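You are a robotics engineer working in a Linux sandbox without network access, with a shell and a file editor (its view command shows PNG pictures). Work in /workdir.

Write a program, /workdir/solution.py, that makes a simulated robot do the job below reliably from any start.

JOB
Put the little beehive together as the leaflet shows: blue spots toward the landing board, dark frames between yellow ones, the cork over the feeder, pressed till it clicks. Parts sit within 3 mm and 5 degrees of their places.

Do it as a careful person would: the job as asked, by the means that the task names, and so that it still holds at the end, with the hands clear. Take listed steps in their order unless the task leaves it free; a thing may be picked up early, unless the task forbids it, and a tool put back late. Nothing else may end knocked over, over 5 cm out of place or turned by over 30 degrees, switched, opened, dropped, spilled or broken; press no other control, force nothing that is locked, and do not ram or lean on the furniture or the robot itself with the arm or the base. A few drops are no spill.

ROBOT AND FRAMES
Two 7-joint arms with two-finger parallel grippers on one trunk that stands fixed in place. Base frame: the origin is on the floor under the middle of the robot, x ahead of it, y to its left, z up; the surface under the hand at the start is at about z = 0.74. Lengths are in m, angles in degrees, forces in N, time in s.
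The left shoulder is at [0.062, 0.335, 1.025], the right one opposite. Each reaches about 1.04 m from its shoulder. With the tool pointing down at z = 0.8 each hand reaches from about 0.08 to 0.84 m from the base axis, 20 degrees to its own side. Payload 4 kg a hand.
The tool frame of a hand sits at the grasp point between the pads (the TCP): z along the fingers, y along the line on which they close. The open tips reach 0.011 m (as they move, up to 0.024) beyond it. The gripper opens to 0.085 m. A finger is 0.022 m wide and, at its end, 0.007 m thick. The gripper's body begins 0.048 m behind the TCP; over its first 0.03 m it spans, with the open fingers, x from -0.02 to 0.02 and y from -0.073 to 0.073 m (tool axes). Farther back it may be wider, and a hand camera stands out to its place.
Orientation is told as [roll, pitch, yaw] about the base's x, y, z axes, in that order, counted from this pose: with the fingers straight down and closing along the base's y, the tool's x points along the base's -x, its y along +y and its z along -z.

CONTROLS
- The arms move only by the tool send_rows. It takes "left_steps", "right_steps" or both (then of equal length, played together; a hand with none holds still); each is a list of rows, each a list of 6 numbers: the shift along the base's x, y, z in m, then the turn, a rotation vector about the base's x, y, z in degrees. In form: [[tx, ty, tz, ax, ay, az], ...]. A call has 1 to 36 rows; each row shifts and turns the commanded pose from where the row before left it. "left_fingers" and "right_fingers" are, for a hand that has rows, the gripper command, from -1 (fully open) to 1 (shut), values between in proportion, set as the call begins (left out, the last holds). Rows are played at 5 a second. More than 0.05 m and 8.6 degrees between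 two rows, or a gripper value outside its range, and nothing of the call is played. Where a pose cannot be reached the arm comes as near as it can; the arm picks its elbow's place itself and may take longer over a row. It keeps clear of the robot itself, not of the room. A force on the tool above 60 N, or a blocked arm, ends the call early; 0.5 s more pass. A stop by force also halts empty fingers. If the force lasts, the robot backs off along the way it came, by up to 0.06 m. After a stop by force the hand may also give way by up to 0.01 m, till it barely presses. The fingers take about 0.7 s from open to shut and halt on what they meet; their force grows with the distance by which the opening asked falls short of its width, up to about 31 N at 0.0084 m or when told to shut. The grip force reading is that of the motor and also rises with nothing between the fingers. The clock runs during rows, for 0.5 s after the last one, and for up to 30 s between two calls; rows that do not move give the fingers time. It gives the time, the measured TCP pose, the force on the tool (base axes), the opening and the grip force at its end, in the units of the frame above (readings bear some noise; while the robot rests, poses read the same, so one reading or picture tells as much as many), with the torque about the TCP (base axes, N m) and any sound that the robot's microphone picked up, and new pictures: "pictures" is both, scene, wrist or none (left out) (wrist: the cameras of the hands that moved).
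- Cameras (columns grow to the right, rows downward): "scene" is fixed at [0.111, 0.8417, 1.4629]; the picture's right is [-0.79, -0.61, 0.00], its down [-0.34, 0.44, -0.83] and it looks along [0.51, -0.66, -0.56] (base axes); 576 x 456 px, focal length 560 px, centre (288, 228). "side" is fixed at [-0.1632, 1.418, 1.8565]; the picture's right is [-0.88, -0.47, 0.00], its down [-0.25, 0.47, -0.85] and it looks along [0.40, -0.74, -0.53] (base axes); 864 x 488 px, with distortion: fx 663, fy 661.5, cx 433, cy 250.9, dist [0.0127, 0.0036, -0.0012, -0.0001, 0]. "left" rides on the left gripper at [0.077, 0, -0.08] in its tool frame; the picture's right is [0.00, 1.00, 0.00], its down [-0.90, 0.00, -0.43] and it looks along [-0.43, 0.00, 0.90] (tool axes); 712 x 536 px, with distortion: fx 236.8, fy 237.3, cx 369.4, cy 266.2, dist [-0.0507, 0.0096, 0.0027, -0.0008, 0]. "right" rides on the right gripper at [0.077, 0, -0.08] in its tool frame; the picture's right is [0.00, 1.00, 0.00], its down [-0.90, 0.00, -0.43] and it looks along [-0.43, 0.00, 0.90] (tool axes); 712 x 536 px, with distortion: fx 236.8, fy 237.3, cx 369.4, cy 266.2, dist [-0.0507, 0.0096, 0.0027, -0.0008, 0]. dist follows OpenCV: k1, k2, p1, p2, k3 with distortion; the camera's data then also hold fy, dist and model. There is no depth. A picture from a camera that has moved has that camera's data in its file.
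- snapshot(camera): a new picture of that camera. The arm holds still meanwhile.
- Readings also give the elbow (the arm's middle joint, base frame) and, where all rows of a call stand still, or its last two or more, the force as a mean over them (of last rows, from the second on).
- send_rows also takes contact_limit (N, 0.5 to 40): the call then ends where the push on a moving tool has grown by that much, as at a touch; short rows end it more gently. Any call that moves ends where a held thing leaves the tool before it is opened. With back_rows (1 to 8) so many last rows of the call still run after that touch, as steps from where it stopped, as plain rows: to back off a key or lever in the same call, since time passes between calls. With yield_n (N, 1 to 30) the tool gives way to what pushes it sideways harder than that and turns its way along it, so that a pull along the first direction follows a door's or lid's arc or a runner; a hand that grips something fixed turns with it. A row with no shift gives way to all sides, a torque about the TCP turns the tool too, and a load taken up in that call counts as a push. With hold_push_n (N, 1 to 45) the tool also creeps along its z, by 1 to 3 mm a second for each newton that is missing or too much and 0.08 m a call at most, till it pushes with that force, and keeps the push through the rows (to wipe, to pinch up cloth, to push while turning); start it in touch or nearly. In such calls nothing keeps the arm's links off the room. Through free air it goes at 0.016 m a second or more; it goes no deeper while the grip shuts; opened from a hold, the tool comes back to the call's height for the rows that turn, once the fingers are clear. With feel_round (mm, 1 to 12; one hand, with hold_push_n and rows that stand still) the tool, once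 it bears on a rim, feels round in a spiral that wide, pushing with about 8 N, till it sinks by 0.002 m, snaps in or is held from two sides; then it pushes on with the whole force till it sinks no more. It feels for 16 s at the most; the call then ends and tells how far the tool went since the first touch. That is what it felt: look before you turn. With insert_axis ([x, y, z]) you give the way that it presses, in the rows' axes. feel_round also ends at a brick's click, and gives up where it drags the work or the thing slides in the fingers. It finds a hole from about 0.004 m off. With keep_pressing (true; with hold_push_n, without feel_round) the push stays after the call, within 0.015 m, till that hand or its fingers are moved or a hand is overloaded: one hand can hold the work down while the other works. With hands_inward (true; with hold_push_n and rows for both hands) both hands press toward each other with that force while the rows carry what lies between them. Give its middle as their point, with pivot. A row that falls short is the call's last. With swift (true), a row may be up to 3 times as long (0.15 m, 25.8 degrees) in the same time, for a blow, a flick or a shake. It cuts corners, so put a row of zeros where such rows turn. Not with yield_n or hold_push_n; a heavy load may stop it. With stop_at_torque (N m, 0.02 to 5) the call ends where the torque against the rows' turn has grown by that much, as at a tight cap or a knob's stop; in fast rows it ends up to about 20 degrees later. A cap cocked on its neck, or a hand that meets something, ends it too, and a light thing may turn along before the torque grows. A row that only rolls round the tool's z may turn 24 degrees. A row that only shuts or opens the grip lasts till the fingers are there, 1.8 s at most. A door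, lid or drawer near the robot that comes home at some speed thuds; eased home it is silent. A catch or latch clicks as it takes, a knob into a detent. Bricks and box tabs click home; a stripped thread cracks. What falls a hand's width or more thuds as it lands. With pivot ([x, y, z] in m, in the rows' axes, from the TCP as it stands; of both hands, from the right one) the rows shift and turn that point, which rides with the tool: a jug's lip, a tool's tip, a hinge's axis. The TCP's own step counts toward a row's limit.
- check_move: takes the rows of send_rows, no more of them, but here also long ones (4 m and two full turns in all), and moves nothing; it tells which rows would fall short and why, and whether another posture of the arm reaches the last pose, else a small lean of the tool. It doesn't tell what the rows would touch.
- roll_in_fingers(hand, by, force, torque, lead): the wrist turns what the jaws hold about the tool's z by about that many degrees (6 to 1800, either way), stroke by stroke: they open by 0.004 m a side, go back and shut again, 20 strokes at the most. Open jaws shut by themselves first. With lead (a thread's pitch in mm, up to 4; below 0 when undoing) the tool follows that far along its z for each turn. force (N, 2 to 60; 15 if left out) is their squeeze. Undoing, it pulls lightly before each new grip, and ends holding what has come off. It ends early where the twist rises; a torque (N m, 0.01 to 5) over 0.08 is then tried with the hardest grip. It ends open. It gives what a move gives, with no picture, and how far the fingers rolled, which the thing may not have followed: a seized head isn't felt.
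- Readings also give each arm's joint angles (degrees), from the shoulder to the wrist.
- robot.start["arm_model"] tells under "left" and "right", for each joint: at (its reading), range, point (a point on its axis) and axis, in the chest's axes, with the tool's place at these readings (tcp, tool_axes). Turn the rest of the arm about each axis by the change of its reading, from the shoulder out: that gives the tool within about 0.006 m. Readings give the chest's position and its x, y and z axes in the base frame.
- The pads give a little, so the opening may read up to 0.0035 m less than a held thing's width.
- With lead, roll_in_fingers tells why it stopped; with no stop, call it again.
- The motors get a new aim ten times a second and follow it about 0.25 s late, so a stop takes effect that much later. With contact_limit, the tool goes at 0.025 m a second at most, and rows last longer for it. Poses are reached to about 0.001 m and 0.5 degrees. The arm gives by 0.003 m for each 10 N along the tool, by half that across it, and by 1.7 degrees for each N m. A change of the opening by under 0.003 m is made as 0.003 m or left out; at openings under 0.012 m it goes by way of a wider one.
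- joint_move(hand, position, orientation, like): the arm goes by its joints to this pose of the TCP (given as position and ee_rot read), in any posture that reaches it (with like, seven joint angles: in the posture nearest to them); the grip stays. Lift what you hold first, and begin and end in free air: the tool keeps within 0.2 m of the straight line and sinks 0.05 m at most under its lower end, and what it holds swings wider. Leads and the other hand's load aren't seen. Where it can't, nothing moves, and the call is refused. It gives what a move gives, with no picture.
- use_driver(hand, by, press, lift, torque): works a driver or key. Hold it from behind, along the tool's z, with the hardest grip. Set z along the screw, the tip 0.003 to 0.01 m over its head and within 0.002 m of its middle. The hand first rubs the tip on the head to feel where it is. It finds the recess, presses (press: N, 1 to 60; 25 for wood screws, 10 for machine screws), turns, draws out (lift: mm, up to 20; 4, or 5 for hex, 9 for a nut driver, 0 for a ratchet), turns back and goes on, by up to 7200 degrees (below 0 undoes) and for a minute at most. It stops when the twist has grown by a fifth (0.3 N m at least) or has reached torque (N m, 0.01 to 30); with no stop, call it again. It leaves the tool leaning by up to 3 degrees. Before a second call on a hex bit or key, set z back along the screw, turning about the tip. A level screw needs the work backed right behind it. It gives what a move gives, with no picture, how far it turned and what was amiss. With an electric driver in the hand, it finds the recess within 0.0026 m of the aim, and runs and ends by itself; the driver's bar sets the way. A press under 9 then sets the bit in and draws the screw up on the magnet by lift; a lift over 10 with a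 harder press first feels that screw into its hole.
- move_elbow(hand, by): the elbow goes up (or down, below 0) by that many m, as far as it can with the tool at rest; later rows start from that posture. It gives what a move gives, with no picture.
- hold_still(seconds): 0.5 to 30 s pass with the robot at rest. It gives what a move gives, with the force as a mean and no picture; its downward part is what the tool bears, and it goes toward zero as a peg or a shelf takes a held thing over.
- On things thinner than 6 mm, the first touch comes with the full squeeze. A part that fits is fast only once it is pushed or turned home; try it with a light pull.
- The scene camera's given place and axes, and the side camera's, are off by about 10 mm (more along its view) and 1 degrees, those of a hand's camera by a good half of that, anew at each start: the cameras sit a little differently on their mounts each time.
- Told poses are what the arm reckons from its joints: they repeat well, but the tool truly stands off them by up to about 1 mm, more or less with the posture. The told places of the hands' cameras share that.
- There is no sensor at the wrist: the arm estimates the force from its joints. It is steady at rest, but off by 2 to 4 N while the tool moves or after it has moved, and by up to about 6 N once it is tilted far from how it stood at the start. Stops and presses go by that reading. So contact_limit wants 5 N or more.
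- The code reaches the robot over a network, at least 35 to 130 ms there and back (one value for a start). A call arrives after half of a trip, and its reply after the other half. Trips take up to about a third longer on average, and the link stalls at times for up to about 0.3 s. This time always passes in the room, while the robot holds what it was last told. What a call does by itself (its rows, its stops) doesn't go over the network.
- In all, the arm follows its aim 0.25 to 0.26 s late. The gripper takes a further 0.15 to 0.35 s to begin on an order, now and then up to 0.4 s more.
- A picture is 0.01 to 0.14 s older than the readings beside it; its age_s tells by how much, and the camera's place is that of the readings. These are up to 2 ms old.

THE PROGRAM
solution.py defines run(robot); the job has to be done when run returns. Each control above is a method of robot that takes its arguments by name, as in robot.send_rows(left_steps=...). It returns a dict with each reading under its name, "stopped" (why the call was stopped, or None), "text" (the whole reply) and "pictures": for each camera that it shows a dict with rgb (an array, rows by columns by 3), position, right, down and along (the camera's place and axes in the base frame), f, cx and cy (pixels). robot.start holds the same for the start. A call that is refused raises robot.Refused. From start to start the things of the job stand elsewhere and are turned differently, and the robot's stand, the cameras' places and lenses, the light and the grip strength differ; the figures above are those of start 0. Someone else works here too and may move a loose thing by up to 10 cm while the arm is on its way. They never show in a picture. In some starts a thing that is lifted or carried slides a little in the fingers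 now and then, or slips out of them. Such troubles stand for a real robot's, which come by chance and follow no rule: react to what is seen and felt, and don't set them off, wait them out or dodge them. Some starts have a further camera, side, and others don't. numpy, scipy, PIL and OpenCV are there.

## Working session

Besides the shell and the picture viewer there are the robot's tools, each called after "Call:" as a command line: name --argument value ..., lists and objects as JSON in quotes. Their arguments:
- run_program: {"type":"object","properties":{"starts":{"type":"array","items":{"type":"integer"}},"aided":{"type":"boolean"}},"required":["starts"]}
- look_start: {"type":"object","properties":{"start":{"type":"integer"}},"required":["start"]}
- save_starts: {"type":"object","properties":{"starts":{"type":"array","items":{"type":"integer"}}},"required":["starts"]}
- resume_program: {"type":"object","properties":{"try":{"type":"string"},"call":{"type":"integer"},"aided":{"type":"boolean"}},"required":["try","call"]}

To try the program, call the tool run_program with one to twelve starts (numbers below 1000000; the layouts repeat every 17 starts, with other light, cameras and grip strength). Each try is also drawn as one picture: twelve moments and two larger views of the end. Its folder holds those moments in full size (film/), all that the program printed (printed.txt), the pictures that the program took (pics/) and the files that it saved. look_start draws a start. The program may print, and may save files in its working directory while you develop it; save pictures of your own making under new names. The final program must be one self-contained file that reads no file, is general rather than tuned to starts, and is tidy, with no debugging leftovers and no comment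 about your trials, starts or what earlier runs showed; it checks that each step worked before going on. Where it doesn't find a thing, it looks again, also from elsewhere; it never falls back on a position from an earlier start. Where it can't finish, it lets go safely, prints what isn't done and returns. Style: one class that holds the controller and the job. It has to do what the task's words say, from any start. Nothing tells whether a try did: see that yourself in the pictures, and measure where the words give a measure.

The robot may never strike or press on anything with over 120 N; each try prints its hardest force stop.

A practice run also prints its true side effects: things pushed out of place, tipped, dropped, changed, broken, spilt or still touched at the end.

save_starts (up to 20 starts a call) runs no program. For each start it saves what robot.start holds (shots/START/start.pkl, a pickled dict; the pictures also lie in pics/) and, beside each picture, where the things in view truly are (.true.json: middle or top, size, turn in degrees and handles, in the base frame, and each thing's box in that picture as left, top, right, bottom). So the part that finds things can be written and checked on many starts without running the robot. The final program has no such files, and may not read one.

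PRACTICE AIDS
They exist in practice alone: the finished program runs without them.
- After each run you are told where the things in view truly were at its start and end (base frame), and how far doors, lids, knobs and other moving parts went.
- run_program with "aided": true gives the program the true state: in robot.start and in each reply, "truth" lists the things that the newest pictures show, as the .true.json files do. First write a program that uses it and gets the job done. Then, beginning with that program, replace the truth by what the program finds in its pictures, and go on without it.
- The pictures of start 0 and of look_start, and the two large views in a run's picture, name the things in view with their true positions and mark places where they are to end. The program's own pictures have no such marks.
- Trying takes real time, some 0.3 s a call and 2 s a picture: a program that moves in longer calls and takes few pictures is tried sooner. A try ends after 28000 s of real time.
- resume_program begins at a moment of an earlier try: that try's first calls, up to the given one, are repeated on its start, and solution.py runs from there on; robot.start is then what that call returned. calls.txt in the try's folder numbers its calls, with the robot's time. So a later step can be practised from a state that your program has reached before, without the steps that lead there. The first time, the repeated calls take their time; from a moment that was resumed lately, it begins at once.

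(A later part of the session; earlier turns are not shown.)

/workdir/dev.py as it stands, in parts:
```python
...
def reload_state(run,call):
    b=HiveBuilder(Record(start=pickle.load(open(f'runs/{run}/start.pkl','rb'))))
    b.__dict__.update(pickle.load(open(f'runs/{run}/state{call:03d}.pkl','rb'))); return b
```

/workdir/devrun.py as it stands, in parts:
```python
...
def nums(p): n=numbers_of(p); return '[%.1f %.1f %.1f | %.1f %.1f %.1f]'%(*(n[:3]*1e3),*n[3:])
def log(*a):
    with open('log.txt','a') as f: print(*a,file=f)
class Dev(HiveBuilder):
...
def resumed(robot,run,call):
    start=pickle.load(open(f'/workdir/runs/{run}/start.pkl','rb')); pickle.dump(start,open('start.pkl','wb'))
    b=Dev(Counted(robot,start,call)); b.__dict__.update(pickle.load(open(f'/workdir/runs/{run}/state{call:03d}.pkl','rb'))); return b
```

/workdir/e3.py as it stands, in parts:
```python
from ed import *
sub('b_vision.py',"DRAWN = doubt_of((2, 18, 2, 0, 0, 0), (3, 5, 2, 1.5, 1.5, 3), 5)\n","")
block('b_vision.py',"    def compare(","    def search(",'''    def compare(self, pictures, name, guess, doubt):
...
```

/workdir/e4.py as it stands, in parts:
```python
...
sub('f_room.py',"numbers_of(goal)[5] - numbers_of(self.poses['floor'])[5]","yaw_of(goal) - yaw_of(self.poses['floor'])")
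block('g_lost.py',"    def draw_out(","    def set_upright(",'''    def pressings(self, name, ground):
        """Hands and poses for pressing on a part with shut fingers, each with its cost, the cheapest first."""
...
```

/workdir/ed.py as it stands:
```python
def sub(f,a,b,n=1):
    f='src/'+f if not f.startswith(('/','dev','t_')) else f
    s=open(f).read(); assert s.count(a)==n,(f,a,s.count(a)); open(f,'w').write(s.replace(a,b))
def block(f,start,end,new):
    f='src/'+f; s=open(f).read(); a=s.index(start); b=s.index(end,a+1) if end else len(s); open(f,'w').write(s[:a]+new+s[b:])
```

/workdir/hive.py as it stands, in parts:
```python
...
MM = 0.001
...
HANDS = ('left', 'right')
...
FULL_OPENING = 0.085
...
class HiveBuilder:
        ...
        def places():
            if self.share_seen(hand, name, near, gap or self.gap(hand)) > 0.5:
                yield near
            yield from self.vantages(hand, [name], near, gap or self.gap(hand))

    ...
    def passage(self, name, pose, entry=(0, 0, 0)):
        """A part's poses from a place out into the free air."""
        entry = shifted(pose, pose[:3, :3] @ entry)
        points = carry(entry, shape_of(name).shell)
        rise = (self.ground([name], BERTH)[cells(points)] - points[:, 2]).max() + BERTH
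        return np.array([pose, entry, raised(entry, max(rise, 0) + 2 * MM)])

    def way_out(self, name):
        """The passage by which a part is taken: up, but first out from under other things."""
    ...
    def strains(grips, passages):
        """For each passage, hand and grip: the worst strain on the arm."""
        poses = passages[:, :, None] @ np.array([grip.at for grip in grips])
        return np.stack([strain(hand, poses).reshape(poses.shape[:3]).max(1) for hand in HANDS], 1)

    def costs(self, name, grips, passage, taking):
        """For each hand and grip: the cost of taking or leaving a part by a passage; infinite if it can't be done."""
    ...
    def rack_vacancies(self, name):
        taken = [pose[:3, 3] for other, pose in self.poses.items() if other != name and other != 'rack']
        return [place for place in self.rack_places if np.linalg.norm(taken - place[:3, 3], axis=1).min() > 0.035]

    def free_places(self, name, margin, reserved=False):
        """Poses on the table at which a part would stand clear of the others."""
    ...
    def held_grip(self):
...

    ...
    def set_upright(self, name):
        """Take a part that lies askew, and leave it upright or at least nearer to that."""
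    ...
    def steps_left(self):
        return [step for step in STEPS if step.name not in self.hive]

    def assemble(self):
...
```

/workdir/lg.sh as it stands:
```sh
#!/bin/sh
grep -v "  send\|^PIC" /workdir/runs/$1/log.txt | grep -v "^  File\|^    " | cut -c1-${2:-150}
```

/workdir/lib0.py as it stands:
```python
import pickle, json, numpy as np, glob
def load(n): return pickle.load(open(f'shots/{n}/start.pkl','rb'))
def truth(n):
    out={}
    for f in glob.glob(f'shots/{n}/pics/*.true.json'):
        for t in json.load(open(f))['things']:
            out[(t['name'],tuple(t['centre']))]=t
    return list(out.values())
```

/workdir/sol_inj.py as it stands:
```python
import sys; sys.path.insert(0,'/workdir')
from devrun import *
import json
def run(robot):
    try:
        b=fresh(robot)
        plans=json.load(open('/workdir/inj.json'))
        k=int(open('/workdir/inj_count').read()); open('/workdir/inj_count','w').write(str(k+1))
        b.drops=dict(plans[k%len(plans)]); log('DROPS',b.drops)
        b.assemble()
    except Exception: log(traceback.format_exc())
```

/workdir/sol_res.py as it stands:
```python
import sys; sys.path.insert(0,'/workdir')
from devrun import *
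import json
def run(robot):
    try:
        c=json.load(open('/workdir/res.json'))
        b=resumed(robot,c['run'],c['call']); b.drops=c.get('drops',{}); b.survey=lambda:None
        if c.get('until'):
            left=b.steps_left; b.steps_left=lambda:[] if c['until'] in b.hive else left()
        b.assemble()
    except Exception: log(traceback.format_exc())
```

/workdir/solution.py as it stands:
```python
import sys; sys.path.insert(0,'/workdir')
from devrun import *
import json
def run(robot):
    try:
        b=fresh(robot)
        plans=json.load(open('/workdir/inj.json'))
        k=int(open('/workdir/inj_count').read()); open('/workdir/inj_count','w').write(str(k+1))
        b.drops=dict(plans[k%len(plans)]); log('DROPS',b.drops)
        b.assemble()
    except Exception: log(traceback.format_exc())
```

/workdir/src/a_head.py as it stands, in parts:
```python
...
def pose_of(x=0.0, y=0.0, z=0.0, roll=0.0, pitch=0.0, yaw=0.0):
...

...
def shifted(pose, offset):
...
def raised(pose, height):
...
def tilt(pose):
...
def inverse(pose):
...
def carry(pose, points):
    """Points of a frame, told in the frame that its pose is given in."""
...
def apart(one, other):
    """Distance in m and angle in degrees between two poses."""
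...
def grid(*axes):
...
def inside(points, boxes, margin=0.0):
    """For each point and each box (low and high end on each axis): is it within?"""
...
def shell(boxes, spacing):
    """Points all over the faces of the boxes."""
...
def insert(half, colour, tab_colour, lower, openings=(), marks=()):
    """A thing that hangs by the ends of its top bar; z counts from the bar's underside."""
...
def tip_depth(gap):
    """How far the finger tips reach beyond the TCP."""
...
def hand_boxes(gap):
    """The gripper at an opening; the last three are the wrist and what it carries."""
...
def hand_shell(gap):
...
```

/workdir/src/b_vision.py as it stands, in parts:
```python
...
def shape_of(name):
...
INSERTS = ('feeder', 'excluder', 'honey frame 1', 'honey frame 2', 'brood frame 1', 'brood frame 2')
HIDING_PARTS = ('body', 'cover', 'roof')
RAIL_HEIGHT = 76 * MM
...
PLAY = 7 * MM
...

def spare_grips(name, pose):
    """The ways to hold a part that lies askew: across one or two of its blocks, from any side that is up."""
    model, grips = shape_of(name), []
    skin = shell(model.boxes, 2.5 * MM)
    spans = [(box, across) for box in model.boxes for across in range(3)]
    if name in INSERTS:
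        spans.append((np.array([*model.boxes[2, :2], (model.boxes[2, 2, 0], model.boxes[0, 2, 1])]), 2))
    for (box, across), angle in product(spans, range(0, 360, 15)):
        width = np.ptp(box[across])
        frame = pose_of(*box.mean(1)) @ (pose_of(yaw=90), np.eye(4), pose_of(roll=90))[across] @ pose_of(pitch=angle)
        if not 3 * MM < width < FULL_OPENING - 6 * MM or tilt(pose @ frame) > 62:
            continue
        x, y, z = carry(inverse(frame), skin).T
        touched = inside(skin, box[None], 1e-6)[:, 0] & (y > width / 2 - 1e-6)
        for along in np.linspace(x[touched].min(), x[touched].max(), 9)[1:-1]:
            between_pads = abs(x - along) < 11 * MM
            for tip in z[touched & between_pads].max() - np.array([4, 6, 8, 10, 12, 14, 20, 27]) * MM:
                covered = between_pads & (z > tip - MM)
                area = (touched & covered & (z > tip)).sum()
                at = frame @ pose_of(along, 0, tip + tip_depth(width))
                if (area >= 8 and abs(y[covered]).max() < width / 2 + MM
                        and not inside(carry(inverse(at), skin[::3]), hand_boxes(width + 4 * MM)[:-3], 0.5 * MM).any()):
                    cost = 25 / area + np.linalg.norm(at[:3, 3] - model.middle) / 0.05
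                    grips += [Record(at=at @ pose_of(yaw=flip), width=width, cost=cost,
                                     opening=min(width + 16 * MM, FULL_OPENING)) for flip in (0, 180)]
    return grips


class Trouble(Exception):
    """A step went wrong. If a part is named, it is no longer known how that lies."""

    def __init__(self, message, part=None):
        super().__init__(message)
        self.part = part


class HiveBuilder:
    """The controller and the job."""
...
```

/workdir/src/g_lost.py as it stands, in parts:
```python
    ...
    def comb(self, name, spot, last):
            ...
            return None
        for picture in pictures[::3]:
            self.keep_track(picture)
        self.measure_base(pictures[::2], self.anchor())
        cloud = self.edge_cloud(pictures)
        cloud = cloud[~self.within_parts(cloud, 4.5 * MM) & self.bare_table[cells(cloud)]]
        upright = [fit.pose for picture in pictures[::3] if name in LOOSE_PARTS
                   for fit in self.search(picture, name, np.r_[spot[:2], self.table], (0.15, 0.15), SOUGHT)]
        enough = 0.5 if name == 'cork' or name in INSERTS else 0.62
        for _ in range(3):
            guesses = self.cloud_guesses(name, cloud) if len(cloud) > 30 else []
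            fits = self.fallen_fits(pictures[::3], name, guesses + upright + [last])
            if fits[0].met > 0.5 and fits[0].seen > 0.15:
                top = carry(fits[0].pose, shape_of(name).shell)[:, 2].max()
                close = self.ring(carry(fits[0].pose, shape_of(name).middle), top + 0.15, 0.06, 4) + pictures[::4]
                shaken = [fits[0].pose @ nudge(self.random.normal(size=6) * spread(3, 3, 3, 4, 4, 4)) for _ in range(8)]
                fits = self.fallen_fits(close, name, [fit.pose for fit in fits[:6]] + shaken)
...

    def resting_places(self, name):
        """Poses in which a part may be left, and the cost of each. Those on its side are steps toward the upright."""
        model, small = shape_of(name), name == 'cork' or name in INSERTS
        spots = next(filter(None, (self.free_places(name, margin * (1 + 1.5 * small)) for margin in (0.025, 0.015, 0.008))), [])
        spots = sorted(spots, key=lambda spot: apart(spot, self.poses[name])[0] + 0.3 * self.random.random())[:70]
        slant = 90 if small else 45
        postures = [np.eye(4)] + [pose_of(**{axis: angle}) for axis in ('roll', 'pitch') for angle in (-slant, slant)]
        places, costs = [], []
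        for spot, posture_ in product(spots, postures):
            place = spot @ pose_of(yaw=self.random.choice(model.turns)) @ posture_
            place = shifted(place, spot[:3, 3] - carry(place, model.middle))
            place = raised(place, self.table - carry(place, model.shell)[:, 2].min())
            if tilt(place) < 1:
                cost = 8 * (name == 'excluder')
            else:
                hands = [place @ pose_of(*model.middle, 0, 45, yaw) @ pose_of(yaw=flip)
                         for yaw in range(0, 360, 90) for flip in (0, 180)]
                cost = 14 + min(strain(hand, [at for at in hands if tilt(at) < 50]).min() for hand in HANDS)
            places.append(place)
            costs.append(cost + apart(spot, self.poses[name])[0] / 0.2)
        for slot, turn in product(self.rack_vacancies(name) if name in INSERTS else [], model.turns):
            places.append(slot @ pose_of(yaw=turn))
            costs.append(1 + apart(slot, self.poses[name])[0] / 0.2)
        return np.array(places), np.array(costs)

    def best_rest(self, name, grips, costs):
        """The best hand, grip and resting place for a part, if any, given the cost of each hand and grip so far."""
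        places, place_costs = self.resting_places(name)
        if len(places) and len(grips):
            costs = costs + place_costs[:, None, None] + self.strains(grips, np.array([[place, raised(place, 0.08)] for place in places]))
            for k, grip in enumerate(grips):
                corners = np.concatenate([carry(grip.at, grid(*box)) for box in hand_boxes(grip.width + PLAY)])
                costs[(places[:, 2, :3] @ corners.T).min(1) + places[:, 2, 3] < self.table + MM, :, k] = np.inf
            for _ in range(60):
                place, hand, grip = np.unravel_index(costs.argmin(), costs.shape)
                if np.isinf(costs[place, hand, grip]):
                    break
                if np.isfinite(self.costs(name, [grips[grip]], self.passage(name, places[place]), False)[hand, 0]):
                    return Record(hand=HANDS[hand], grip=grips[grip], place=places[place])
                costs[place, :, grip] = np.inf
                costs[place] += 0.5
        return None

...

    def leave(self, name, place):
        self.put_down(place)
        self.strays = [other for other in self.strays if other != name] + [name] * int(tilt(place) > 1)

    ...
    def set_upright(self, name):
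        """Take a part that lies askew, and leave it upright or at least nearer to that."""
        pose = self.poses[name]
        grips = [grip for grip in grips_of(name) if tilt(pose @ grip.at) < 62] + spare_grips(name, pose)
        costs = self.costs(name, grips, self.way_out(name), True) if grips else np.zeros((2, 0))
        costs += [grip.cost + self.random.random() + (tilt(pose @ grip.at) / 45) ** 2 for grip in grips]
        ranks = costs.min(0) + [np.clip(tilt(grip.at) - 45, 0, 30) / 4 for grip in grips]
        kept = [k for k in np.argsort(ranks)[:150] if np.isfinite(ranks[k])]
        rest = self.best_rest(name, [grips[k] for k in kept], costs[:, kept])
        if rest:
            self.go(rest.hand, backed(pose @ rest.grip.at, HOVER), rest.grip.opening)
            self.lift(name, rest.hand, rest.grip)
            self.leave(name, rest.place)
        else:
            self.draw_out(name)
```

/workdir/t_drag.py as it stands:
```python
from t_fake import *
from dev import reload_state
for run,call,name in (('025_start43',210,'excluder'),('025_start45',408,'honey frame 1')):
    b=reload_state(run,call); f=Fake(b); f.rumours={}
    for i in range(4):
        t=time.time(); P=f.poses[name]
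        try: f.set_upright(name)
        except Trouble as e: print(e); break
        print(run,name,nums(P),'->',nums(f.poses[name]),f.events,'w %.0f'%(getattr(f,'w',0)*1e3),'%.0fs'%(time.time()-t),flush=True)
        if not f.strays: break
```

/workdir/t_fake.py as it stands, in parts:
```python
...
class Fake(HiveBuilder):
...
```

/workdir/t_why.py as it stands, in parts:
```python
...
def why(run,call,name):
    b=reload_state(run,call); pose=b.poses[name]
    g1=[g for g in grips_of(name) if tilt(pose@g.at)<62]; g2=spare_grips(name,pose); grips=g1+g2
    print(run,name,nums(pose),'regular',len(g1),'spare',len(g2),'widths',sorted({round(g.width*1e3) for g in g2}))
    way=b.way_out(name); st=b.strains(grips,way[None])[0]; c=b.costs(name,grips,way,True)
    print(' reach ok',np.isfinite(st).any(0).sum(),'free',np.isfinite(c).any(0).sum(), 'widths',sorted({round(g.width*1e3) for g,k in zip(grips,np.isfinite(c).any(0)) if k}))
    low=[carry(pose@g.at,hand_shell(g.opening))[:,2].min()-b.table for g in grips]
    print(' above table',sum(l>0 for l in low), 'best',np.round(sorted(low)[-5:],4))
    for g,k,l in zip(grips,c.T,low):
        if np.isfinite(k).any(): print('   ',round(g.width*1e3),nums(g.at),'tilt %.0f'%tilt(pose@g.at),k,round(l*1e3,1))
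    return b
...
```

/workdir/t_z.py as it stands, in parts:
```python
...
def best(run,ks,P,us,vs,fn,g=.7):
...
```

```bash
cd /workdir && cat > e5.py <<'EOF'
from ed import *
block('b_vision.py',"def spare_grips(","class Trouble",'''def spare_grips(name, pose, table):
    """The ways to hold a part that lies askew: across one or two of its blocks, from any side that is up."""
    model, grips = shape_of(name), []
    skin = shell(model.boxes, 2 * MM)
    spans = [(box, across) for box in model.boxes for across in range(3)]
    if name in INSERTS:
        spans.append((np.array([*model.boxes[2, :2], (model.boxes[2, 2, 0], model.boxes[0, 2, 1])]), 2))
    for (box, across), angle in product(spans, range(0, 360, 15)):
        width = np.ptp(box[across])
        opening = min(width + 14 * MM, FULL_OPENING)
        frame = pose_of(*box.mean(1)) @ (pose_of(yaw=90), np.eye(4), pose_of(roll=90))[across] @ pose_of(pitch=angle)
        if not 3 * MM < width < FULL_OPENING - 6 * MM or tilt(pose @ frame) > 62:
            continue
        x, y, z = carry(inverse(frame), skin).T
        touched = inside(skin, box[None], 1e-6)[:, 0] & (y > width / 2 - 1e-6)
        for along in np.linspace(x[touched].min(), x[touched].max(), 13):
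            between_pads = abs(x - along) < 11 * MM
            top = z[touched & between_pads].max()
            corners = carry(pose @ frame, grid(along + np.array([-11, 11]) * MM, np.array([-0.5, 0.5]) * (opening + 15 * MM), [0]))
            lowest = max(z[between_pads & (abs(y) > width / 2 + MM)].max(initial=-1) + MM,
                         (table + 0.7 * MM - corners[:, 2].min()) / (pose @ frame)[2, 2])
            for tip in {max(lowest, top - depth * MM) for depth in (8, 14, 25)}:
                area = (touched & between_pads & (z > tip)).sum()
                at = frame @ pose_of(along, 0, tip + tip_depth(width))
                if area >= 10 and not inside(carry(inverse(at), skin[::5]), hand_boxes(width + 4 * MM)[:-3], 0.5 * MM).any():
                    cost = 40 / area + np.linalg.norm(at[:3, 3] - model.middle) / 0.05
                    grips += [Record(at=at @ pose_of(yaw=flip), width=width, cost=cost, opening=opening) for flip in (0, 180)]
    return grips


''')
sub('g_lost.py',"spare_grips(name, pose)","spare_grips(name, pose, self.table)")
sub('t_why.py',"spare_grips(name,pose)","spare_grips(name,pose,b.table)")
EOF
python3 e5.py && ./build.sh && python3 t_drag.py 2>/dev/null; python3 t_resc.py 2>/dev/null
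```

```text
025_start43 excluder [532.3 112.3 744.1 | -0.7 88.0 46.3] -> [415.6 215.6 744.6 | -45.0 90.0 0.0] ['ex:r90'] w 8 1s
025_start43 excluder [415.6 215.6 744.6 | -45.0 90.0 0.0] -> [400.0 220.0 805.6 | 0.0 0.0 -90.0] ['ex:r90', 'ex:l90'] w 8 1s
025_start45 honey frame 1 [512.1 -125.2 751.4 | 180.0 -67.0 -123.7] -> [480.0 -500.0 807.7 | 0.0 0.0 -90.0] ['ho:r90'] w 8 1s
023_start29 excluder tilt 19 2s ['ex:l15'] w 10 worst 0.2 [369.9 -193.6 815.2 | 0.0 0.0 -90.2]
023_start29 brood frame 2 tilt 8 2s ['br:l0'] w 8 worst 0.0 [420.0 100.0 807.2 | 0.0 0.0 -165.0]
023_start29 honey frame 2 tilt 89 1s ['ho:r90'] w 8 worst 0.8 [400.0 -440.0 807.2 | 0.0 0.0 45.0]
023_start29 feeder tilt 1 2s ['fe:r14'] w 8 worst 0.0 [420.0 100.0 805.2 | 0.0 0.0 180.0]
023_start30 brood frame 2 tilt 4 2s ['br:l0'] w 8 worst 0.0 [440.0 160.0 808.1 | 0.0 0.0 165.0]
023_start30 brood frame 1 tilt 5 2s ['br:l0'] w 32 worst 0.0 [440.0 180.0 808.1 | 0.0 0.0 15.0]
023_start30 honey frame 1 tilt 90 2s ['ho:l75'] w 32 worst 3.7 [440.0 20.0 808.1 | 0.0 0.0 -90.0]
023_start31 honey frame 1 tilt 1 2s ['ho:l0'] w 32 worst 0.0 [420.0 160.0 807.6 | 0.0 0.0 135.0]
023_start31 brood frame 2 tilt 25 2s ['br:l45'] w 19 worst 0.0 [780.0 -60.0 807.6 | 0.0 0.0 -165.0]
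023_start31 excluder tilt 2 1s ['ex:l0'] w 10 worst 0.0 [419.9 -59.9 815.6 | 0.0 0.0 -90.0]
023_start31 honey frame 2 tilt 1 2s ['ho:l0'] w 8 worst 0.0 [420.0 140.0 807.6 | 0.0 0.0 45.0]
```

```bash
cd /workdir && cat > t_g.py <<'EOF'
from dev import *
for name,h in (('excluder',.0047),('honey frame 1',.0098),('feeder',.016)):
    pose=pose_of(.45,.2,.74+h,0,89 if name=='excluder' else 90,0)
    G=spare_grips(name,pose,.74); best={}
    for g in G:
        k=(round(g.width*1e3),round(tilt(g.at)),round(tilt(pose@g.at)))
        if k not in best or g.cost<best[k].cost: best[k]=g
    print(name,len(G),[(k,round(g.cost,1)) for k,g in sorted(best.items())])
EOF
python3 t_g.py 2>/dev/null
```

```text
excluder 130 [((8, 90, 1), np.float64(2.6)), ((8, 90, 15), np.float64(4.4)), ((8, 90, 30), np.float64(4.8)), ((8, 90, 45), np.float64(4.5)), ((8, 90, 60), np.float64(4.9)), ((32, 30, 59), np.float64(2.7)), ((32, 45, 44), np.float64(2.9)), ((32, 60, 29), np.float64(3.9)), ((32, 75, 14), np.float64(2.8)), ((32, 90, 1), np.float64(1.9)), ((32, 105, 16), np.float64(2.2)), ((75, 90, 1), np.float64(1.9)), ((75, 90, 15), np.float64(3.2)), ((75, 90, 60), np.float64(4.9))]
honey frame 1 510 [((8, 90, 15), np.float64(2.5)), ((8, 90, 30), np.float64(4.3)), ((8, 90, 45), np.float64(2.9)), ((8, 90, 60), np.float64(2.8)), ((32, 30, 60), np.float64(2.8)), ((32, 45, 45), np.float64(3.1)), ((32, 60, 30), np.float64(2.6)), ((32, 75, 15), np.float64(2.1)), ((32, 90, 0), np.float64(1.9)), ((77, 90, 0), np.float64(1.0)), ((77, 90, 15), np.float64(1.0)), ((77, 90, 30), np.float64(1.1)), ((77, 90, 45), np.float64(1.2)), ((77, 90, 60), np.float64(1.1))]
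feeder 706 [((8, 90, 15), np.float64(3.4)), ((8, 90, 30), np.float64(4.2)), ((8, 90, 45), np.float64(4.1)), ((8, 90, 60), np.float64(3.6)), ((32, 30, 60), np.float64(2.2)), ((32, 45, 45), np.float64(2.2)), ((32, 60, 30), np.float64(2.2)), ((32, 75, 15), np.float64(2.1)), ((32, 90, 0), np.float64(1.8)), ((75, 90, 0), np.float64(0.9)), ((75, 90, 15), np.float64(1.0)), ((75, 90, 30), np.float64(1.0)), ((75, 90, 45), np.float64(1.1)), ((75, 90, 60), np.float64(1.2))]
```

```bash
cd /workdir && cat > e6.py <<'EOF'
from ed import *
sub('g_lost.py',"""                costs[(places[:, 2, :3] @ corners.T).min(1) + places[:, 2, 3] < self.table + MM, :, k] = np.inf
""","""                costs[:, :, k] += [[lean_cost(place @ grip.at)] for place in places]
                costs[(places[:, 2, :3] @ corners.T).min(1) + places[:, 2, 3] < self.table + MM, :, k] = np.inf
""")
sub('g_lost.py',"(tilt(pose @ grip.at) / 45) ** 2 for grip","lean_cost(pose @ grip.at) for grip")
sub('g_lost.py',"[np.clip(tilt(grip.at) - 45, 0, 30) / 4 for grip in grips]","[min(lean_cost(grip.at), 7) for grip in grips]")
sub('b_vision.py',"def spare_grips(",'''def lean_cost(pose):
    return (tilt(pose) / 33) ** 2


def spare_grips(''')
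EOF
python3 e6.py && ./build.sh && python3 t_drag.py 2>/dev/null; python3 t_resc.py 2>/dev/null | grep "tilt [289]. "; echo '{"run":"025_start43","call":210,"until":"excluder"}' > res.json; cp sol_res.py solution.py
```

```text
025_start43 excluder [532.3 112.3 744.1 | -0.7 88.0 46.3] -> [415.6 215.6 744.6 | -45.0 90.0 0.0] ['ex:r90'] w 8 1s
025_start43 excluder [415.6 215.6 744.6 | -45.0 90.0 0.0] -> [439.1 231.0 744.6 | -30.0 90.0 0.0] ['ex:r90', 'ex:r90'] w 75 1s
025_start43 excluder [439.1 231.0 744.6 | -30.0 90.0 0.0] -> [439.1 231.0 744.6 | -30.0 90.0 0.0] ['ex:r90', 'ex:r90', 'ex:r90'] w 75 1s
025_start43 excluder [439.1 231.0 744.6 | -30.0 90.0 0.0] -> [461.3 234.3 744.6 | 15.0 90.0 0.0] ['ex:r90', 'ex:r90', 'ex:r90', 'ex:r90'] w 75 1s
025_start45 honey frame 1 [512.1 -125.2 751.4 | 180.0 -67.0 -123.7] -> [480.0 -500.0 807.7 | 0.0 0.0 -90.0] ['ho:r90'] w 8 1s
023_start29 honey frame 2 tilt 89 2s ['ho:l75'] w 32 worst 3.2 [400.0 80.0 807.2 | 0.0 0.0 -120.0]
023_start30 honey frame 1 tilt 90 2s ['ho:l75'] w 32 worst 3.7 [440.0 20.0 808.1 | 0.0 0.0 -90.0]
023_start31 brood frame 2 tilt 25 2s ['br:l15'] w 19 worst 0.5 [420.0 160.0 807.6 | 0.0 0.0 -45.0]
```

Call:
resume_program --try "025_start43" --call 210 --aided true

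```text
start 43: the program ran to its end; ended at 457 s after 0 calls; force stops 0; side effects: none; picture: runs/026_start43/film.png
truly, at the start (base frame, m): hive floor middle [0.62, 0.201, 0.756], turned -83.0 degrees; floor slide middle [0.395, 0.185, 0.752], turned -3.0 degrees; hive body middle [0.362, 0.449, 0.791], turned -88.0 degrees; honey frame middle [0.37, 0.033, 0.793], turned -90.0 degrees; brood frame middle [0.37, -0.052, 0.793], turned -90.0 degrees; brood frame middle [0.37, -0.177, 0.793], turned -90.0 degrees; honey frame middle [0.37, -0.135, 0.793], turned -90.0 degrees; queen excluder middle [0.37, -0.093, 0.794], turned -90.0 degrees; hive feeder middle [0.37, -0.009, 0.794], turned -90.0 degrees; inner cover middle [0.562, -0.08, 0.755], turned -94.0 degrees; hive roof middle [0.558, 0.591, 0.778], turned -96.0 degrees; feed cork middle [0.504, -0.262, 0.752], turned 15.0 degrees; leaflet middle [0.829, 0.448, 0.873], turned -92.0 degrees
truly, at the end (base frame, m): hive floor middle [0.624, 0.225, 0.756], turned -83.0 degrees; floor slide middle [0.603, 0.204, 0.757], turned -82.0 degrees; hive body middle [0.626, 0.206, 0.818], turned -82.0 degrees; honey frame middle [0.37, 0.033, 0.793], turned -90.0 degrees; brood frame middle [0.37, -0.052, 0.793], turned -90.0 degrees; brood frame middle [0.37, -0.177, 0.793], turned -90.0 degrees; honey frame middle [0.37, -0.135, 0.793], turned -90.0 degrees; queen excluder middle [0.517, 0.096, 0.744], turned -133.0 degrees; hive feeder middle [0.636, 0.135, 0.819], turned -82.0 degrees; inner cover middle [0.562, -0.08, 0.755], turned -94.0 degrees; hive roof middle [0.558, 0.591, 0.778], turned -96.0 degrees; feed cork middle [0.504, -0.262, 0.752], turned 15.0 degrees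; copper boiler middle [0.41, -0.84, 0.775], turned -90.0 degrees; copper column middle [0.55, -0.785, 0.765], turned -90.0 degrees
```

```bash
cd /workdir && tail -3 runs/026_start43/log.txt; cat > t_drag2.py <<'EOF'
from t_fake import *
from dev import reload_state
b=reload_state('025_start43',210); f=Fake(b); f.rumours={}; name='excluder'
f.set_upright(name); 
for r in range(2):
    pose=f.poses[name]; print(nums(pose))
    G=spare_grips(name,pose,f.table); way=f.way_out(name); c=f.costs(name,G,way,True); st=f.strains(G,way[None])[0]
    for g,k,s in zip(G,c.T,st.T):
        if round(g.width*1e3)==32 and tilt(g.at)<65: print('  ',round(tilt(g.at)),round(g.cost,1),k.round(1),s.round(1),'low %.1f'%((carry(pose@g.at,hand_shell(g.opening))[:,2].min()-f.table)*1e3), [f.costs(name,[g],f.passage(name,slot@pose_of(yaw=t)),False).round(1).ravel().tolist() for slot in f.rack_vacancies(name) for t in (0,180)])
    f.set_upright(name)
EOF
python3 t_drag2.py 2>/dev/null | cut -c1-200
```

```text
    ~~~~~~~~~~~^^^^^^^^^^^^^^^^^^^^^^^^^^^^^^^^^^^^^^^^^^^^^^^^^^^^^^^^^^^^^^^^^^^^^^^^^^^^^^^^^^^^^^^^
AttributeError: Can't get local object 'run.<locals>.<lambda>'

[415.6 215.6 744.6 | -45.0 90.0 0.0]
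   60 4.7 [5.8 inf] [5.8 inf] low 6.0 [[inf, inf], [8.8, inf], [inf, inf], [inf, inf]]
   60 4.7 [ 0. inf] [ 0. inf] low 6.0 [[inf, inf], [inf, inf], [inf, inf], [inf, inf]]
   60 4.1 [5.8 inf] [5.8 inf] low 5.4 [[inf, inf], [8.8, inf], [inf, inf], [inf, inf]]
   60 4.1 [ 0. inf] [ 0. inf] low 5.4 [[inf, inf], [inf, inf], [inf, inf], [inf, inf]]
   60 3.9 [7.8 inf] [5.8 inf] low 4.7 [[inf, inf], [8.8, inf], [inf, inf], [inf, inf]]
   60 3.9 [ 0. inf] [ 0. inf] low 4.7 [[inf, inf], [inf, inf], [inf, inf], [inf, inf]]
   60 3.9 [7.8 inf] [5.8 inf] low 4.1 [[inf, inf], [8.8, inf], [inf, inf], [inf, inf]]
   60 3.9 [ 0. inf] [ 0. inf] low 4.1 [[inf, inf], [inf, inf], [inf, inf], [inf, inf]]
   60 3.9 [7.8 inf] [5.8 inf] low 3.4 [[inf, inf], [8.8, inf], [inf, inf], [inf, inf]]
   60 3.9 [ 0. inf] [ 0. inf] low 3.4 [[inf, inf], [inf, inf], [inf, inf], [inf, inf]]
   60 3.9 [7.8 inf] [5.8 inf] low 2.8 [[inf, inf], [8.8, inf], [inf, inf], [inf, inf]]
   60 3.9 [ 0. inf] [ 0. inf] low 2.8 [[inf, inf], [inf, inf], [inf, inf], [inf, inf]]
   60 4.4 [7.8 inf] [5.8 inf] low 2.3 [[inf, inf], [8.7, inf], [inf, inf], [inf, inf]]
   60 4.4 [ 0. inf] [ 0. inf] low 2.3 [[inf, inf], [inf, inf], [inf, inf], [inf, inf]]
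   60 5.1 [7.8 inf] [5.8 inf] low 2.3 [[inf, inf], [8.7, inf], [inf, inf], [inf, inf]]
   60 5.1 [ 0. inf] [ 0. inf] low 2.3 [[inf, inf], [inf, inf], [inf, inf], [inf, inf]]
   45 3.4 [inf inf] [inf inf] low 3.7 [[inf, inf], [6.9, 5.6], [inf, 5.1], [inf, 2.1]]
   45 3.4 [inf inf] [ 0. inf] low 3.7 [[12.5, inf], [inf, 10.9], [inf, inf], [inf, inf]]
   45 3.1 [inf inf] [inf inf] low 2.8 [[inf, inf], [6.9, 5.5], [inf, 5.1], [inf, 2.1]]
   45 3.1 [inf inf] [ 0. inf] low 2.8 [[10.4, inf], [inf, 10.8], [inf, inf], [inf, inf]]
   45 2.9 [inf inf] [inf inf] low 2.0 [[inf, inf], [6.9, 5.5], [inf, 5.1], [inf, inf]]
   45 2.9 [inf inf] [ 0. inf] low 2.0 [[10.4, inf], [inf, 10.8], [inf, inf], [inf, inf]]
   45 3.3 [inf inf] [inf inf] low 2.0 [[7.3, 6.5], [4.8, 3.6], [inf, 3.0], [8.0, 2.1]]
   45 3.3 [inf inf] [ 0. inf] low 2.0 [[10.5, inf], [inf, 8.9], [inf, inf], [11.3, inf]]
   45 4.2 [inf inf] [inf inf] low 2.0 [[7.5, 6.4], [4.7, 3.7], [inf, 3.0], [7.9, 2.1]]
   45 4.2 [inf inf] [ 0. inf] low 2.0 [[10.6, inf], [inf, 9.0], [inf, inf], [11.1, inf]]
   30 3.2 [inf inf] [inf inf] low 2.2 [[0.0, 1.1], [1.2, 0.0], [3.7, 0.7], [1.5, 0.0]]
   30 3.2 [inf inf] [ 0. inf] low -19.5 [[5.8, 2.1], [2.0, 5.7], [8.9, 2.9], [1.6, 5.5]]
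   30 2.7 [inf inf] [inf inf] low 1.6 [[0.0, 1.1], [1.2, 0.0], [3.5, 0.8], [1.6, 0.0]]
   30 2.7 [inf inf] [ 0. inf] low -20.2 [[5.8, 2.1], [2.1, 5.7], [8.8, 2.9], [1.6, 5.5]]
   30 3.4 [inf inf] [inf inf] low 1.6 [[0.0, 1.0], [1.2, 0.0], [3.7, 0.7], [1.5, 0.0]]
   30 3.4 [inf inf] [ 0. inf] low -20.2 [[5.8, 2.0], [1.9, 5.7], [8.9, 2.8], [1.5, 5.5]]
   30 4.0 [inf inf] [inf inf] low 1.6 [[0.0, 0.9], [1.1, 0.0], [3.9, 0.6], [1.4, 0.0]]
   30 4.0 [inf inf] [ 0. inf] low -20.2 [[5.7, 1.8], [1.8, 5.7], [9.1, 2.6], [1.4, 5.5]]
[439.1 231.0 744.6 | -30.0 90.0 0.0]
   60 4.7 [inf inf] [inf inf] low 6.0 [[inf, inf], [8.8, inf], [inf, inf], [inf, inf]]
   60 4.7 [inf inf] [ 0. inf] low 6.0 [[inf, inf], [inf, inf], [inf, inf], [inf, inf]]
   60 4.1 [inf inf] [inf inf] low 5.4 [[inf, inf], [8.8, inf], [inf, inf], [inf, inf]]
   60 4.1 [inf inf] [ 0. inf] low 5.4 [[inf, inf], [inf, inf], [inf, inf], [inf, inf]]
   60 3.9 [inf inf] [inf inf] low 4.7 [[inf, inf], [8.8, inf], [inf, inf], [inf, inf]]
   60 3.9 [inf inf] [ 0. inf] low 4.7 [[inf, inf], [inf, inf], [inf, inf], [inf, inf]]
   60 3.9 [inf inf] [inf inf] low 4.1 [[inf, inf], [8.8, inf], [inf, inf], [inf, inf]]
   60 3.9 [inf inf] [ 0. inf] low 4.1 [[inf, inf], [inf, inf], [inf, inf], [inf, inf]]
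   60 3.9 [inf inf] [inf inf] low 3.4 [[inf, inf], [8.8, inf], [inf, inf], [inf, inf]]
   60 3.9 [inf inf] [ 0. inf] low 3.4 [[inf, inf], [inf, inf], [inf, inf], [inf, inf]]
   60 3.9 [inf inf] [inf inf] low 2.8 [[inf, inf], [8.8, inf], [inf, inf], [inf, inf]]
   60 3.9 [inf inf] [ 0. inf] low 2.8 [[inf, inf], [inf, inf], [inf, inf], [inf, inf]]
   60 4.4 [inf inf] [inf inf] low 2.3 [[inf, inf], [8.7, inf], [inf, inf], [inf, inf]]
   60 4.4 [inf inf] [ 0. inf] low 2.3 [[inf, inf], [inf, inf], [inf, inf], [inf, inf]]
   60 5.1 [inf inf] [inf inf] low 2.3 [[inf, inf], [8.7, inf], [inf, inf], [inf, inf]]
   60 5.1 [inf inf] [ 0. inf] low 2.3 [[inf, inf], [inf, inf], [inf, inf], [inf, inf]]
   45 3.4 [inf inf] [inf inf] low 3.7 [[inf, inf], [6.9, 5.6], [inf, 5.1], [inf, 2.1]]
   45 3.4 [inf inf] [ 0. inf] low 3.7 [[12.5, inf], [inf, 10.9], [inf, inf], [inf, inf]]
   45 3.1 [inf inf] [inf inf] low 2.8 [[inf, inf], [6.9, 5.5], [inf, 5.1], [inf, 2.1]]
   45 3.1 [inf inf] [ 0. inf] low 2.8 [[10.4, inf], [inf, 10.8], [inf, inf], [inf, inf]]
   45 2.9 [inf inf] [inf inf] low 2.0 [[inf, inf], [6.9, 5.5], [inf, 5.1], [inf, inf]]
   45 2.9 [inf inf] [ 0. inf] low 2.0 [[10.4, inf], [inf, 10.8], [inf, inf], [inf, inf]]
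   45 3.3 [inf inf] [inf inf] low 2.0 [[7.3, 6.5], [4.8, 3.6], [inf, 3.0], [8.0, 2.1]]
   45 3.3 [inf inf] [ 0. inf] low 2.0 [[10.5, inf], [inf, 8.9], [inf, inf], [11.3, inf]]
   45 4.2 [inf inf] [inf inf] low 2.0 [[7.5, 6.4], [4.7, 3.7], [inf, 3.0], [7.9, 2.1]]
   45 4.2 [inf inf] [ 0. inf] low 2.0 [[10.6, inf], [inf, 9.0], [inf, inf], [11.1, inf]]
   30 3.2 [inf inf] [inf inf] low 2.2 [[0.0, 1.1], [1.2, 0.0], [3.7, 0.7], [1.5, 0.0]]
   30 3.2 [inf inf] [1.7 inf] low -19.5 [[5.8, 2.1], [2.0, 5.7], [8.9, 2.9], [1.6, 5.5]]
   30 2.7 [inf inf] [inf inf] low 1.6 [[0.0, 1.1], [1.2, 0.0], [3.5, 0.8], [1.6, 0.0]]
   30 2.7 [inf inf] [1.6 inf] low -20.2 [[5.8, 2.1], [2.1, 5.7], [8.8, 2.9], [1.6, 5.5]]
   30 3.4 [inf inf] [inf inf] low 1.6 [[0.0, 1.0], [1.2, 0.0], [3.7, 0.7], [1.5, 0.0]]
   30 3.4 [inf inf] [1.8 inf] low -20.2 [[5.8, 2.0], [1.9, 5.7], [8.9, 2.8], [1.5, 5.5]]
   30 4.0 [inf inf] [inf inf] low 1.6 [[0.0, 0.9], [1.1, 0.0], [3.9, 0.6], [1.4, 0.0]]
   30 4.0 [inf inf] [1.9 inf] low -20.2 [[5.7, 1.8], [1.8, 5.7], [9.1, 2.6], [1.4, 5.5]]
```

```bash
cd /workdir && cat > e7.py <<'EOF'
from ed import *
block('g_lost.py',"    def resting_places(","    def leave(",'''    def free_spots(self, name):
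        """Poses on the table with room around them, rather near where a part is."""
        margins = (0.06, 0.04, 0.02) if name in SMALL_PARTS else (0.025, 0.015, 0.008)
        spots = next(filter(None, (self.free_places(name, margin) for margin in margins)), [])
        return sorted(spots, key=lambda spot: apart(spot, self.poses[name])[0] + 0.5 * self.random.random())[:70]

    def laid(self, name, spots, turn):
        """The poses of a part that is turned and laid on each of some spots."""
        model, places = shape_of(name), []
        for spot in spots:
            place = spot @ pose_of(yaw=self.random.choice(model.turns)) @ turn
            place = shifted(place, spot[:3, 3] - carry(place, model.middle))
            places.append(raised(place, self.table - carry(place, model.shell)[:, 2].min()))
        return places

    def upright_places(self, name):
        """Where a part may be left upright. The excluder is too thin to stand."""
        slots = [slot @ pose_of(yaw=turn) for slot in self.rack_vacancies(name) for turn in (0, 180)]
        return slots * (name in INSERTS) + self.laid(name, self.free_spots(name), np.eye(4)) * (name != 'excluder')

    def halfway_places(self, name):
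        """Where a part may be left on its way to the upright, and what the rest of that way will cost.

        A small part is laid on its side. A large one is left at a slant, from which it settles.
        """
        spots, places, costs = self.free_spots(name)[:40], [], []
        ends = [self.passage(name, place) for place in self.upright_places(name)[:16]]
        for axis, sign in product(('roll', 'pitch') if spots and ends else (), (-1, 1)):
            laid = self.laid(name, spots, pose_of(**{axis: sign * (90 if name in SMALL_PARTS else 45)}))
            grips = sorted(spare_grips(name, laid[0], self.table) * (name in SMALL_PARTS), key=lambda grip: -grip.cost)
            grips = list({tuple(grip.at[:3, :3].round(1).flat): grip for grip in grips if tilt(grip.at) < 62}.values())
            onward = np.min([self.leaning_costs(name, grips, end, False) for end in ends], axis=0)
            for place in laid:
                total = onward + self.leaning_costs(name, grips, self.passage(name, place), True)
                places.append(place)
                costs.append(total.min(initial=30))
        return places, np.array(costs)

    def leaning_costs(self, name, grips, passage, taking):
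        """Costs for each hand and grip that count the hand's lean and, in taking, the grip's own cost."""
        extra = [lean_cost(passage[0] @ grip.at) + taking * grip.cost for grip in grips]
        return self.costs(name, grips, passage, taking) + extra if grips else np.zeros((2, 0))

    def cheapest_rest(self, name, grips, costs, places, place_costs):
        """The best hand, grip and place for leaving a part, if any, given the cost of each hand and grip so far."""
        if not places or not grips:
            return None
        place_costs = place_costs + np.array([apart(place, self.poses[name])[0] / 0.2 for place in places])
        passages = np.array([[place, raised(place, 0.08)] for place in places])
        costs = costs + place_costs[:, None, None] + self.strains(grips, passages)
        for k, grip in enumerate(grips):
            corners = np.concatenate([carry(grip.at, grid(*box)) for box in hand_boxes(grip.width + PLAY)])
            costs[:, :, k] += [[lean_cost(place @ grip.at)] for place in places]
            costs[(passages[:, 0, 2, :3] @ corners.T).min(1) + passages[:, 0, 2, 3] < self.table + MM, :, k] = np.inf
        for _ in range(150):
            place, hand, grip = np.unravel_index(costs.argmin(), costs.shape)
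            if np.isinf(costs[place, hand, grip]):
                break
            if np.isfinite(self.costs(name, [grips[grip]], self.passage(name, places[place]), False)[hand, 0]):
                return Record(hand=HANDS[hand], grip=grips[grip], place=places[place])
            costs[place, :, grip] = np.inf
            costs[place] += 0.3
        return None

    def best_rest(self, name, grips, costs):
        """How to leave a part upright if a grip allows it, and else halfway to that."""
        fit_grips = np.where([tilt(grip.at) < 62 for grip in grips], costs, np.inf)
        return (self.cheapest_rest(name, grips, fit_grips, self.upright_places(name), 0)
                or self.cheapest_rest(name, grips, costs, *self.halfway_places(name)))

    def put_back(self):
        """Leave the held part wherever that can be done."""
        name = self.load.name
        costs = np.array([[0 if hand == self.load.hand else np.inf] for hand in HANDS])
        rest = self.best_rest(name, [self.held_grip()], costs)
        if not rest:
            raise Trouble(f'there is no way to put the {name} down')
        self.leave(name, rest.place)

''')
block('g_lost.py',"        costs = self.costs(name, grips, self.way_out(name), True) if grips","        if rest:",'''        costs = self.leaning_costs(name, grips, self.way_out(name), True) + self.random.random(len(grips))
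        ranks = costs.min(0) + [min(lean_cost(grip.at), 7) for grip in grips]
        kept = [k for k in np.argsort(ranks)[:150] if np.isfinite(ranks[k])]
        rest = kept and self.best_rest(name, [grips[k] for k in kept], costs[:, kept])
''')
sub('g_lost.py',"0.5 if name == 'cork' or name in INSERTS else 0.62","0.5 if name in SMALL_PARTS else 0.62")
sub('b_vision.py',"HIDING_PARTS = (","SMALL_PARTS = ('cork', *INSERTS)\nHIDING_PARTS = (")
EOF
python3 e7.py && ./build.sh && python3 t_drag.py 2>/dev/null; python3 t_resc.py 2>/dev/null | grep "tilt [289]. "; sed -i 's/b.survey=lambda:None//; s/; $//' sol_res.py; cat > sol_res.py <<'EOF'
import sys; sys.path.insert(0,'/workdir')
from devrun import *
import json
def run(robot):
    try:
        c=json.load(open('/workdir/res.json'))
        b=resumed(robot,c['run'],c['call']); b.drops=c.get('drops',{}); Dev.survey=lambda s:None
        if c.get('until'): Dev.steps_left=lambda s:[] if c['until'] in s.hive else HiveBuilder.steps_left(s)
        b.assemble()
    except Exception: log(traceback.format_exc())
EOF
cp sol_res.py solution.py
```

```text
025_start43 excluder [532.3 112.3 744.1 | -0.7 88.0 46.3] -> [411.0 240.9 744.6 | 60.0 90.0 0.0] ['ex:r90'] w 8 5s
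025_start43 excluder [411.0 240.9 744.6 | 60.0 90.0 0.0] -> [369.8 -91.7 815.6 | 0.0 0.0 -89.9] ['ex:r90', 'ex:r45'] w 32 1s
025_start45 honey frame 1 [512.1 -125.2 751.4 | 180.0 -67.0 -123.7] -> [451.5 59.9 749.7 | -120.0 -90.0 0.0] ['ho:r90'] w 8 6s
025_start45 honey frame 1 [451.5 59.9 749.7 | -120.0 -90.0 0.0] -> [440.0 60.0 807.7 | 0.0 0.0 60.0] ['ho:r90', 'ho:l59'] w 32 1s
023_start29 honey frame 2 tilt 89 8s ['ho:r90', 'ho:r59'] w 32 worst 3.0 [397.8 106.0 749.2 | -165.0 90.0 0.0] [380.0 100.0 807.2 | 0.0 0.0 135.0]
023_start30 honey frame 1 tilt 90 1s ['ho:r59'] w 32 worst 6.7 [720.0 -60.0 808.1 | 0.0 0.0 90.0]
023_start31 brood frame 2 tilt 25 2s ['br:l15'] w 19 worst 0.4 [420.0 140.0 807.6 | 0.0 0.0 -45.0]
```

Call:
resume_program --try "025_start43" --call 210 --aided true

```text
start 43: the program ran to its end; ended at 676 s after 101 calls; force stops 0; side effects: none; picture: runs/027_start43/film.png
truly, at the start (base frame, m): hive floor middle [0.62, 0.201, 0.756], turned -83.0 degrees; floor slide middle [0.395, 0.185, 0.752], turned -3.0 degrees; hive body middle [0.362, 0.449, 0.791], turned -88.0 degrees; honey frame middle [0.37, 0.033, 0.793], turned -90.0 degrees; brood frame middle [0.37, -0.052, 0.793], turned -90.0 degrees; brood frame middle [0.37, -0.177, 0.793], turned -90.0 degrees; honey frame middle [0.37, -0.135, 0.793], turned -90.0 degrees; queen excluder middle [0.37, -0.093, 0.794], turned -90.0 degrees; hive feeder middle [0.37, -0.009, 0.794], turned -90.0 degrees; inner cover middle [0.562, -0.08, 0.755], turned -94.0 degrees; hive roof middle [0.558, 0.591, 0.778], turned -96.0 degrees; feed cork middle [0.504, -0.262, 0.752], turned 15.0 degrees; leaflet middle [0.829, 0.448, 0.873], turned -92.0 degrees
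truly, at the end (base frame, m): hive floor middle [0.624, 0.225, 0.756], turned -83.0 degrees; floor slide middle [0.603, 0.204, 0.757], turned -82.0 degrees; hive body middle [0.626, 0.206, 0.818], turned -82.0 degrees; honey frame middle [0.37, 0.033, 0.793], turned -90.0 degrees; brood frame middle [0.37, -0.052, 0.793], turned -90.0 degrees; brood frame middle [0.37, -0.177, 0.793], turned -90.0 degrees; honey frame middle [0.37, -0.135, 0.793], turned -90.0 degrees; queen excluder middle [0.633, 0.161, 0.819], turned 98.0 degrees; hive feeder middle [0.636, 0.135, 0.819], turned -82.0 degrees; inner cover middle [0.562, -0.08, 0.755], turned -94.0 degrees; hive roof middle [0.558, 0.591, 0.778], turned -96.0 degrees; feed cork middle [0.504, -0.262, 0.752], turned 15.0 degrees; copper boiler middle [0.41, -0.84, 0.775], turned -90.0 degrees; copper column middle [0.55, -0.785, 0.765], turned -90.0 degrees
```

```bash
cd /workdir && R=$(ls runs | tail -1); ./lg.sh $R 160 | head -50
```

```text
=== SETTLE ['excluder']  (call 210)
  RING first 75 [0.5173 0.0962 0.8696] 1.0946464656279233 0.055 8
  RING first 83 [0.5172 0.0962 0.7434] 0.8999956251286962 0.06 4
  FOUND excluder met 0.71 s 0.63 [532.1 112.3 744.5 | 6.2 87.4 53.2] tilt 87 true tilt 87 err [ 0.1  0.2 -0.5]
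=== UPRIGHT excluder  (call 234)
== lift excluder right cost 4.5 w 8 [-23.2 64.6 4.2 | 90.0 -0.0 -135.0] lean 45
== put_down [729.0 -79.1 796.6 | 90.0 0.0 -30.0]
  look rack False g 0.81 s 0.77 chg [0.0 -0.0 0.0 | 0.0 0.0 0.0] 
  held excluder chg [0.0 0.0 0.0 | -0.0 0.0 -0.0] err [19.0 -11.5 -47.1 | 33.8 81.2 1.4]
  RING first 89 [ 0.74   -0.06    0.7536] 1.0196464763567596 0.055 8
  RING first 97 [ 0.7392 -0.0522  0.7951] 1.0047470190831178 0.06 4
  FOUND excluder met 0.62 s 0.53 [728.6 -71.2 796.7 | 84.6 -0.1 -30.7] tilt 85 true tilt 84 err [ 0.8 -0.4 -0.3]
=== UPRIGHT excluder  (call 275)
== lift excluder right cost 1.3 w 10 [0.0 11.2 15.5 | 0.0 -45.0 -90.0] lean 40
== put_down [369.8 -91.7 815.6 | 0.0 0.0 -89.9]
  look rack True g 0.92 s 0.74 chg [-0.7 -0.7 0.0 | 0.0 0.0 -0.2] 
  held excluder chg [-0.0 0.0 0.0 | 0.0 0.0 -0.0] err [0.5 1.6 -0.5 | -0.0 0.1 0.0]
  LOWER high -0.2
=== INSTALL excluder  (call 290)
  look excluder True g 0.80 s 0.94 chg [-0.2 -0.2 0.0 | 0.0 0.0 0.6] err [-0.5 -0.4 -0.4 | 0.0 0.0 0.6]
== lift excluder left cost 0.0 w 8 [0.0 0.0 33.9 | 0.0 0.0 -90.0] lean 0
  look body True g 0.93 s 0.85 chg [0.8 -0.2 0.0 | 0.0 0.0 0.0] err [-0.5 0.2 -0.4 | 0.0 0.0 -0.4]
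  held excluder chg [0.0 0.0 -0.0 | -0.0 0.0 -0.0] err [-0.7 -0.1 -0.2 | -0.1 -0.1 0.4]
  LOWER high 0.3
  CHECK excluder g 0.84 s 0.92 off 1.6 1.0 allowed 3 err [-0.6 -0.4 -1.5 | -0.5 0.8 -0.8]
```

```bash
cd /workdir && cat > inj.json <<'EOF'
[{"feeder":0.3,"honey frame 1":0.6,"cork":0.5},{"honey frame 2":0.85,"cover":0.5,"roof":0.5},{"body":0.7,"brood frame 1":0.4,"cork":0.8},{"excluder":0.7,"brood frame 2":0.55,"cover":0.8}]
EOF
echo 0 > inj_count; cp sol_inj.py solution.py; cat > sm.sh <<'EOF'
#!/bin/sh
# short account of the troubles in some runs
for d in /workdir/runs/$1*; do echo "#### $(basename $d)"; grep "DROPS\|###\|TROUBLE\|FOUND\|draw_out\|regrip\|put_down\|MOVED\|Error\|^missing \['" $d/log.txt | sed 's/!!! TROUBLE Trouble//' | cut -c1-${2:-125} | uniq | head -${3:-30}; grep "not done" $d/printed.txt; done
EOF
chmod +x sm.sh
```

```text
(no output)
```

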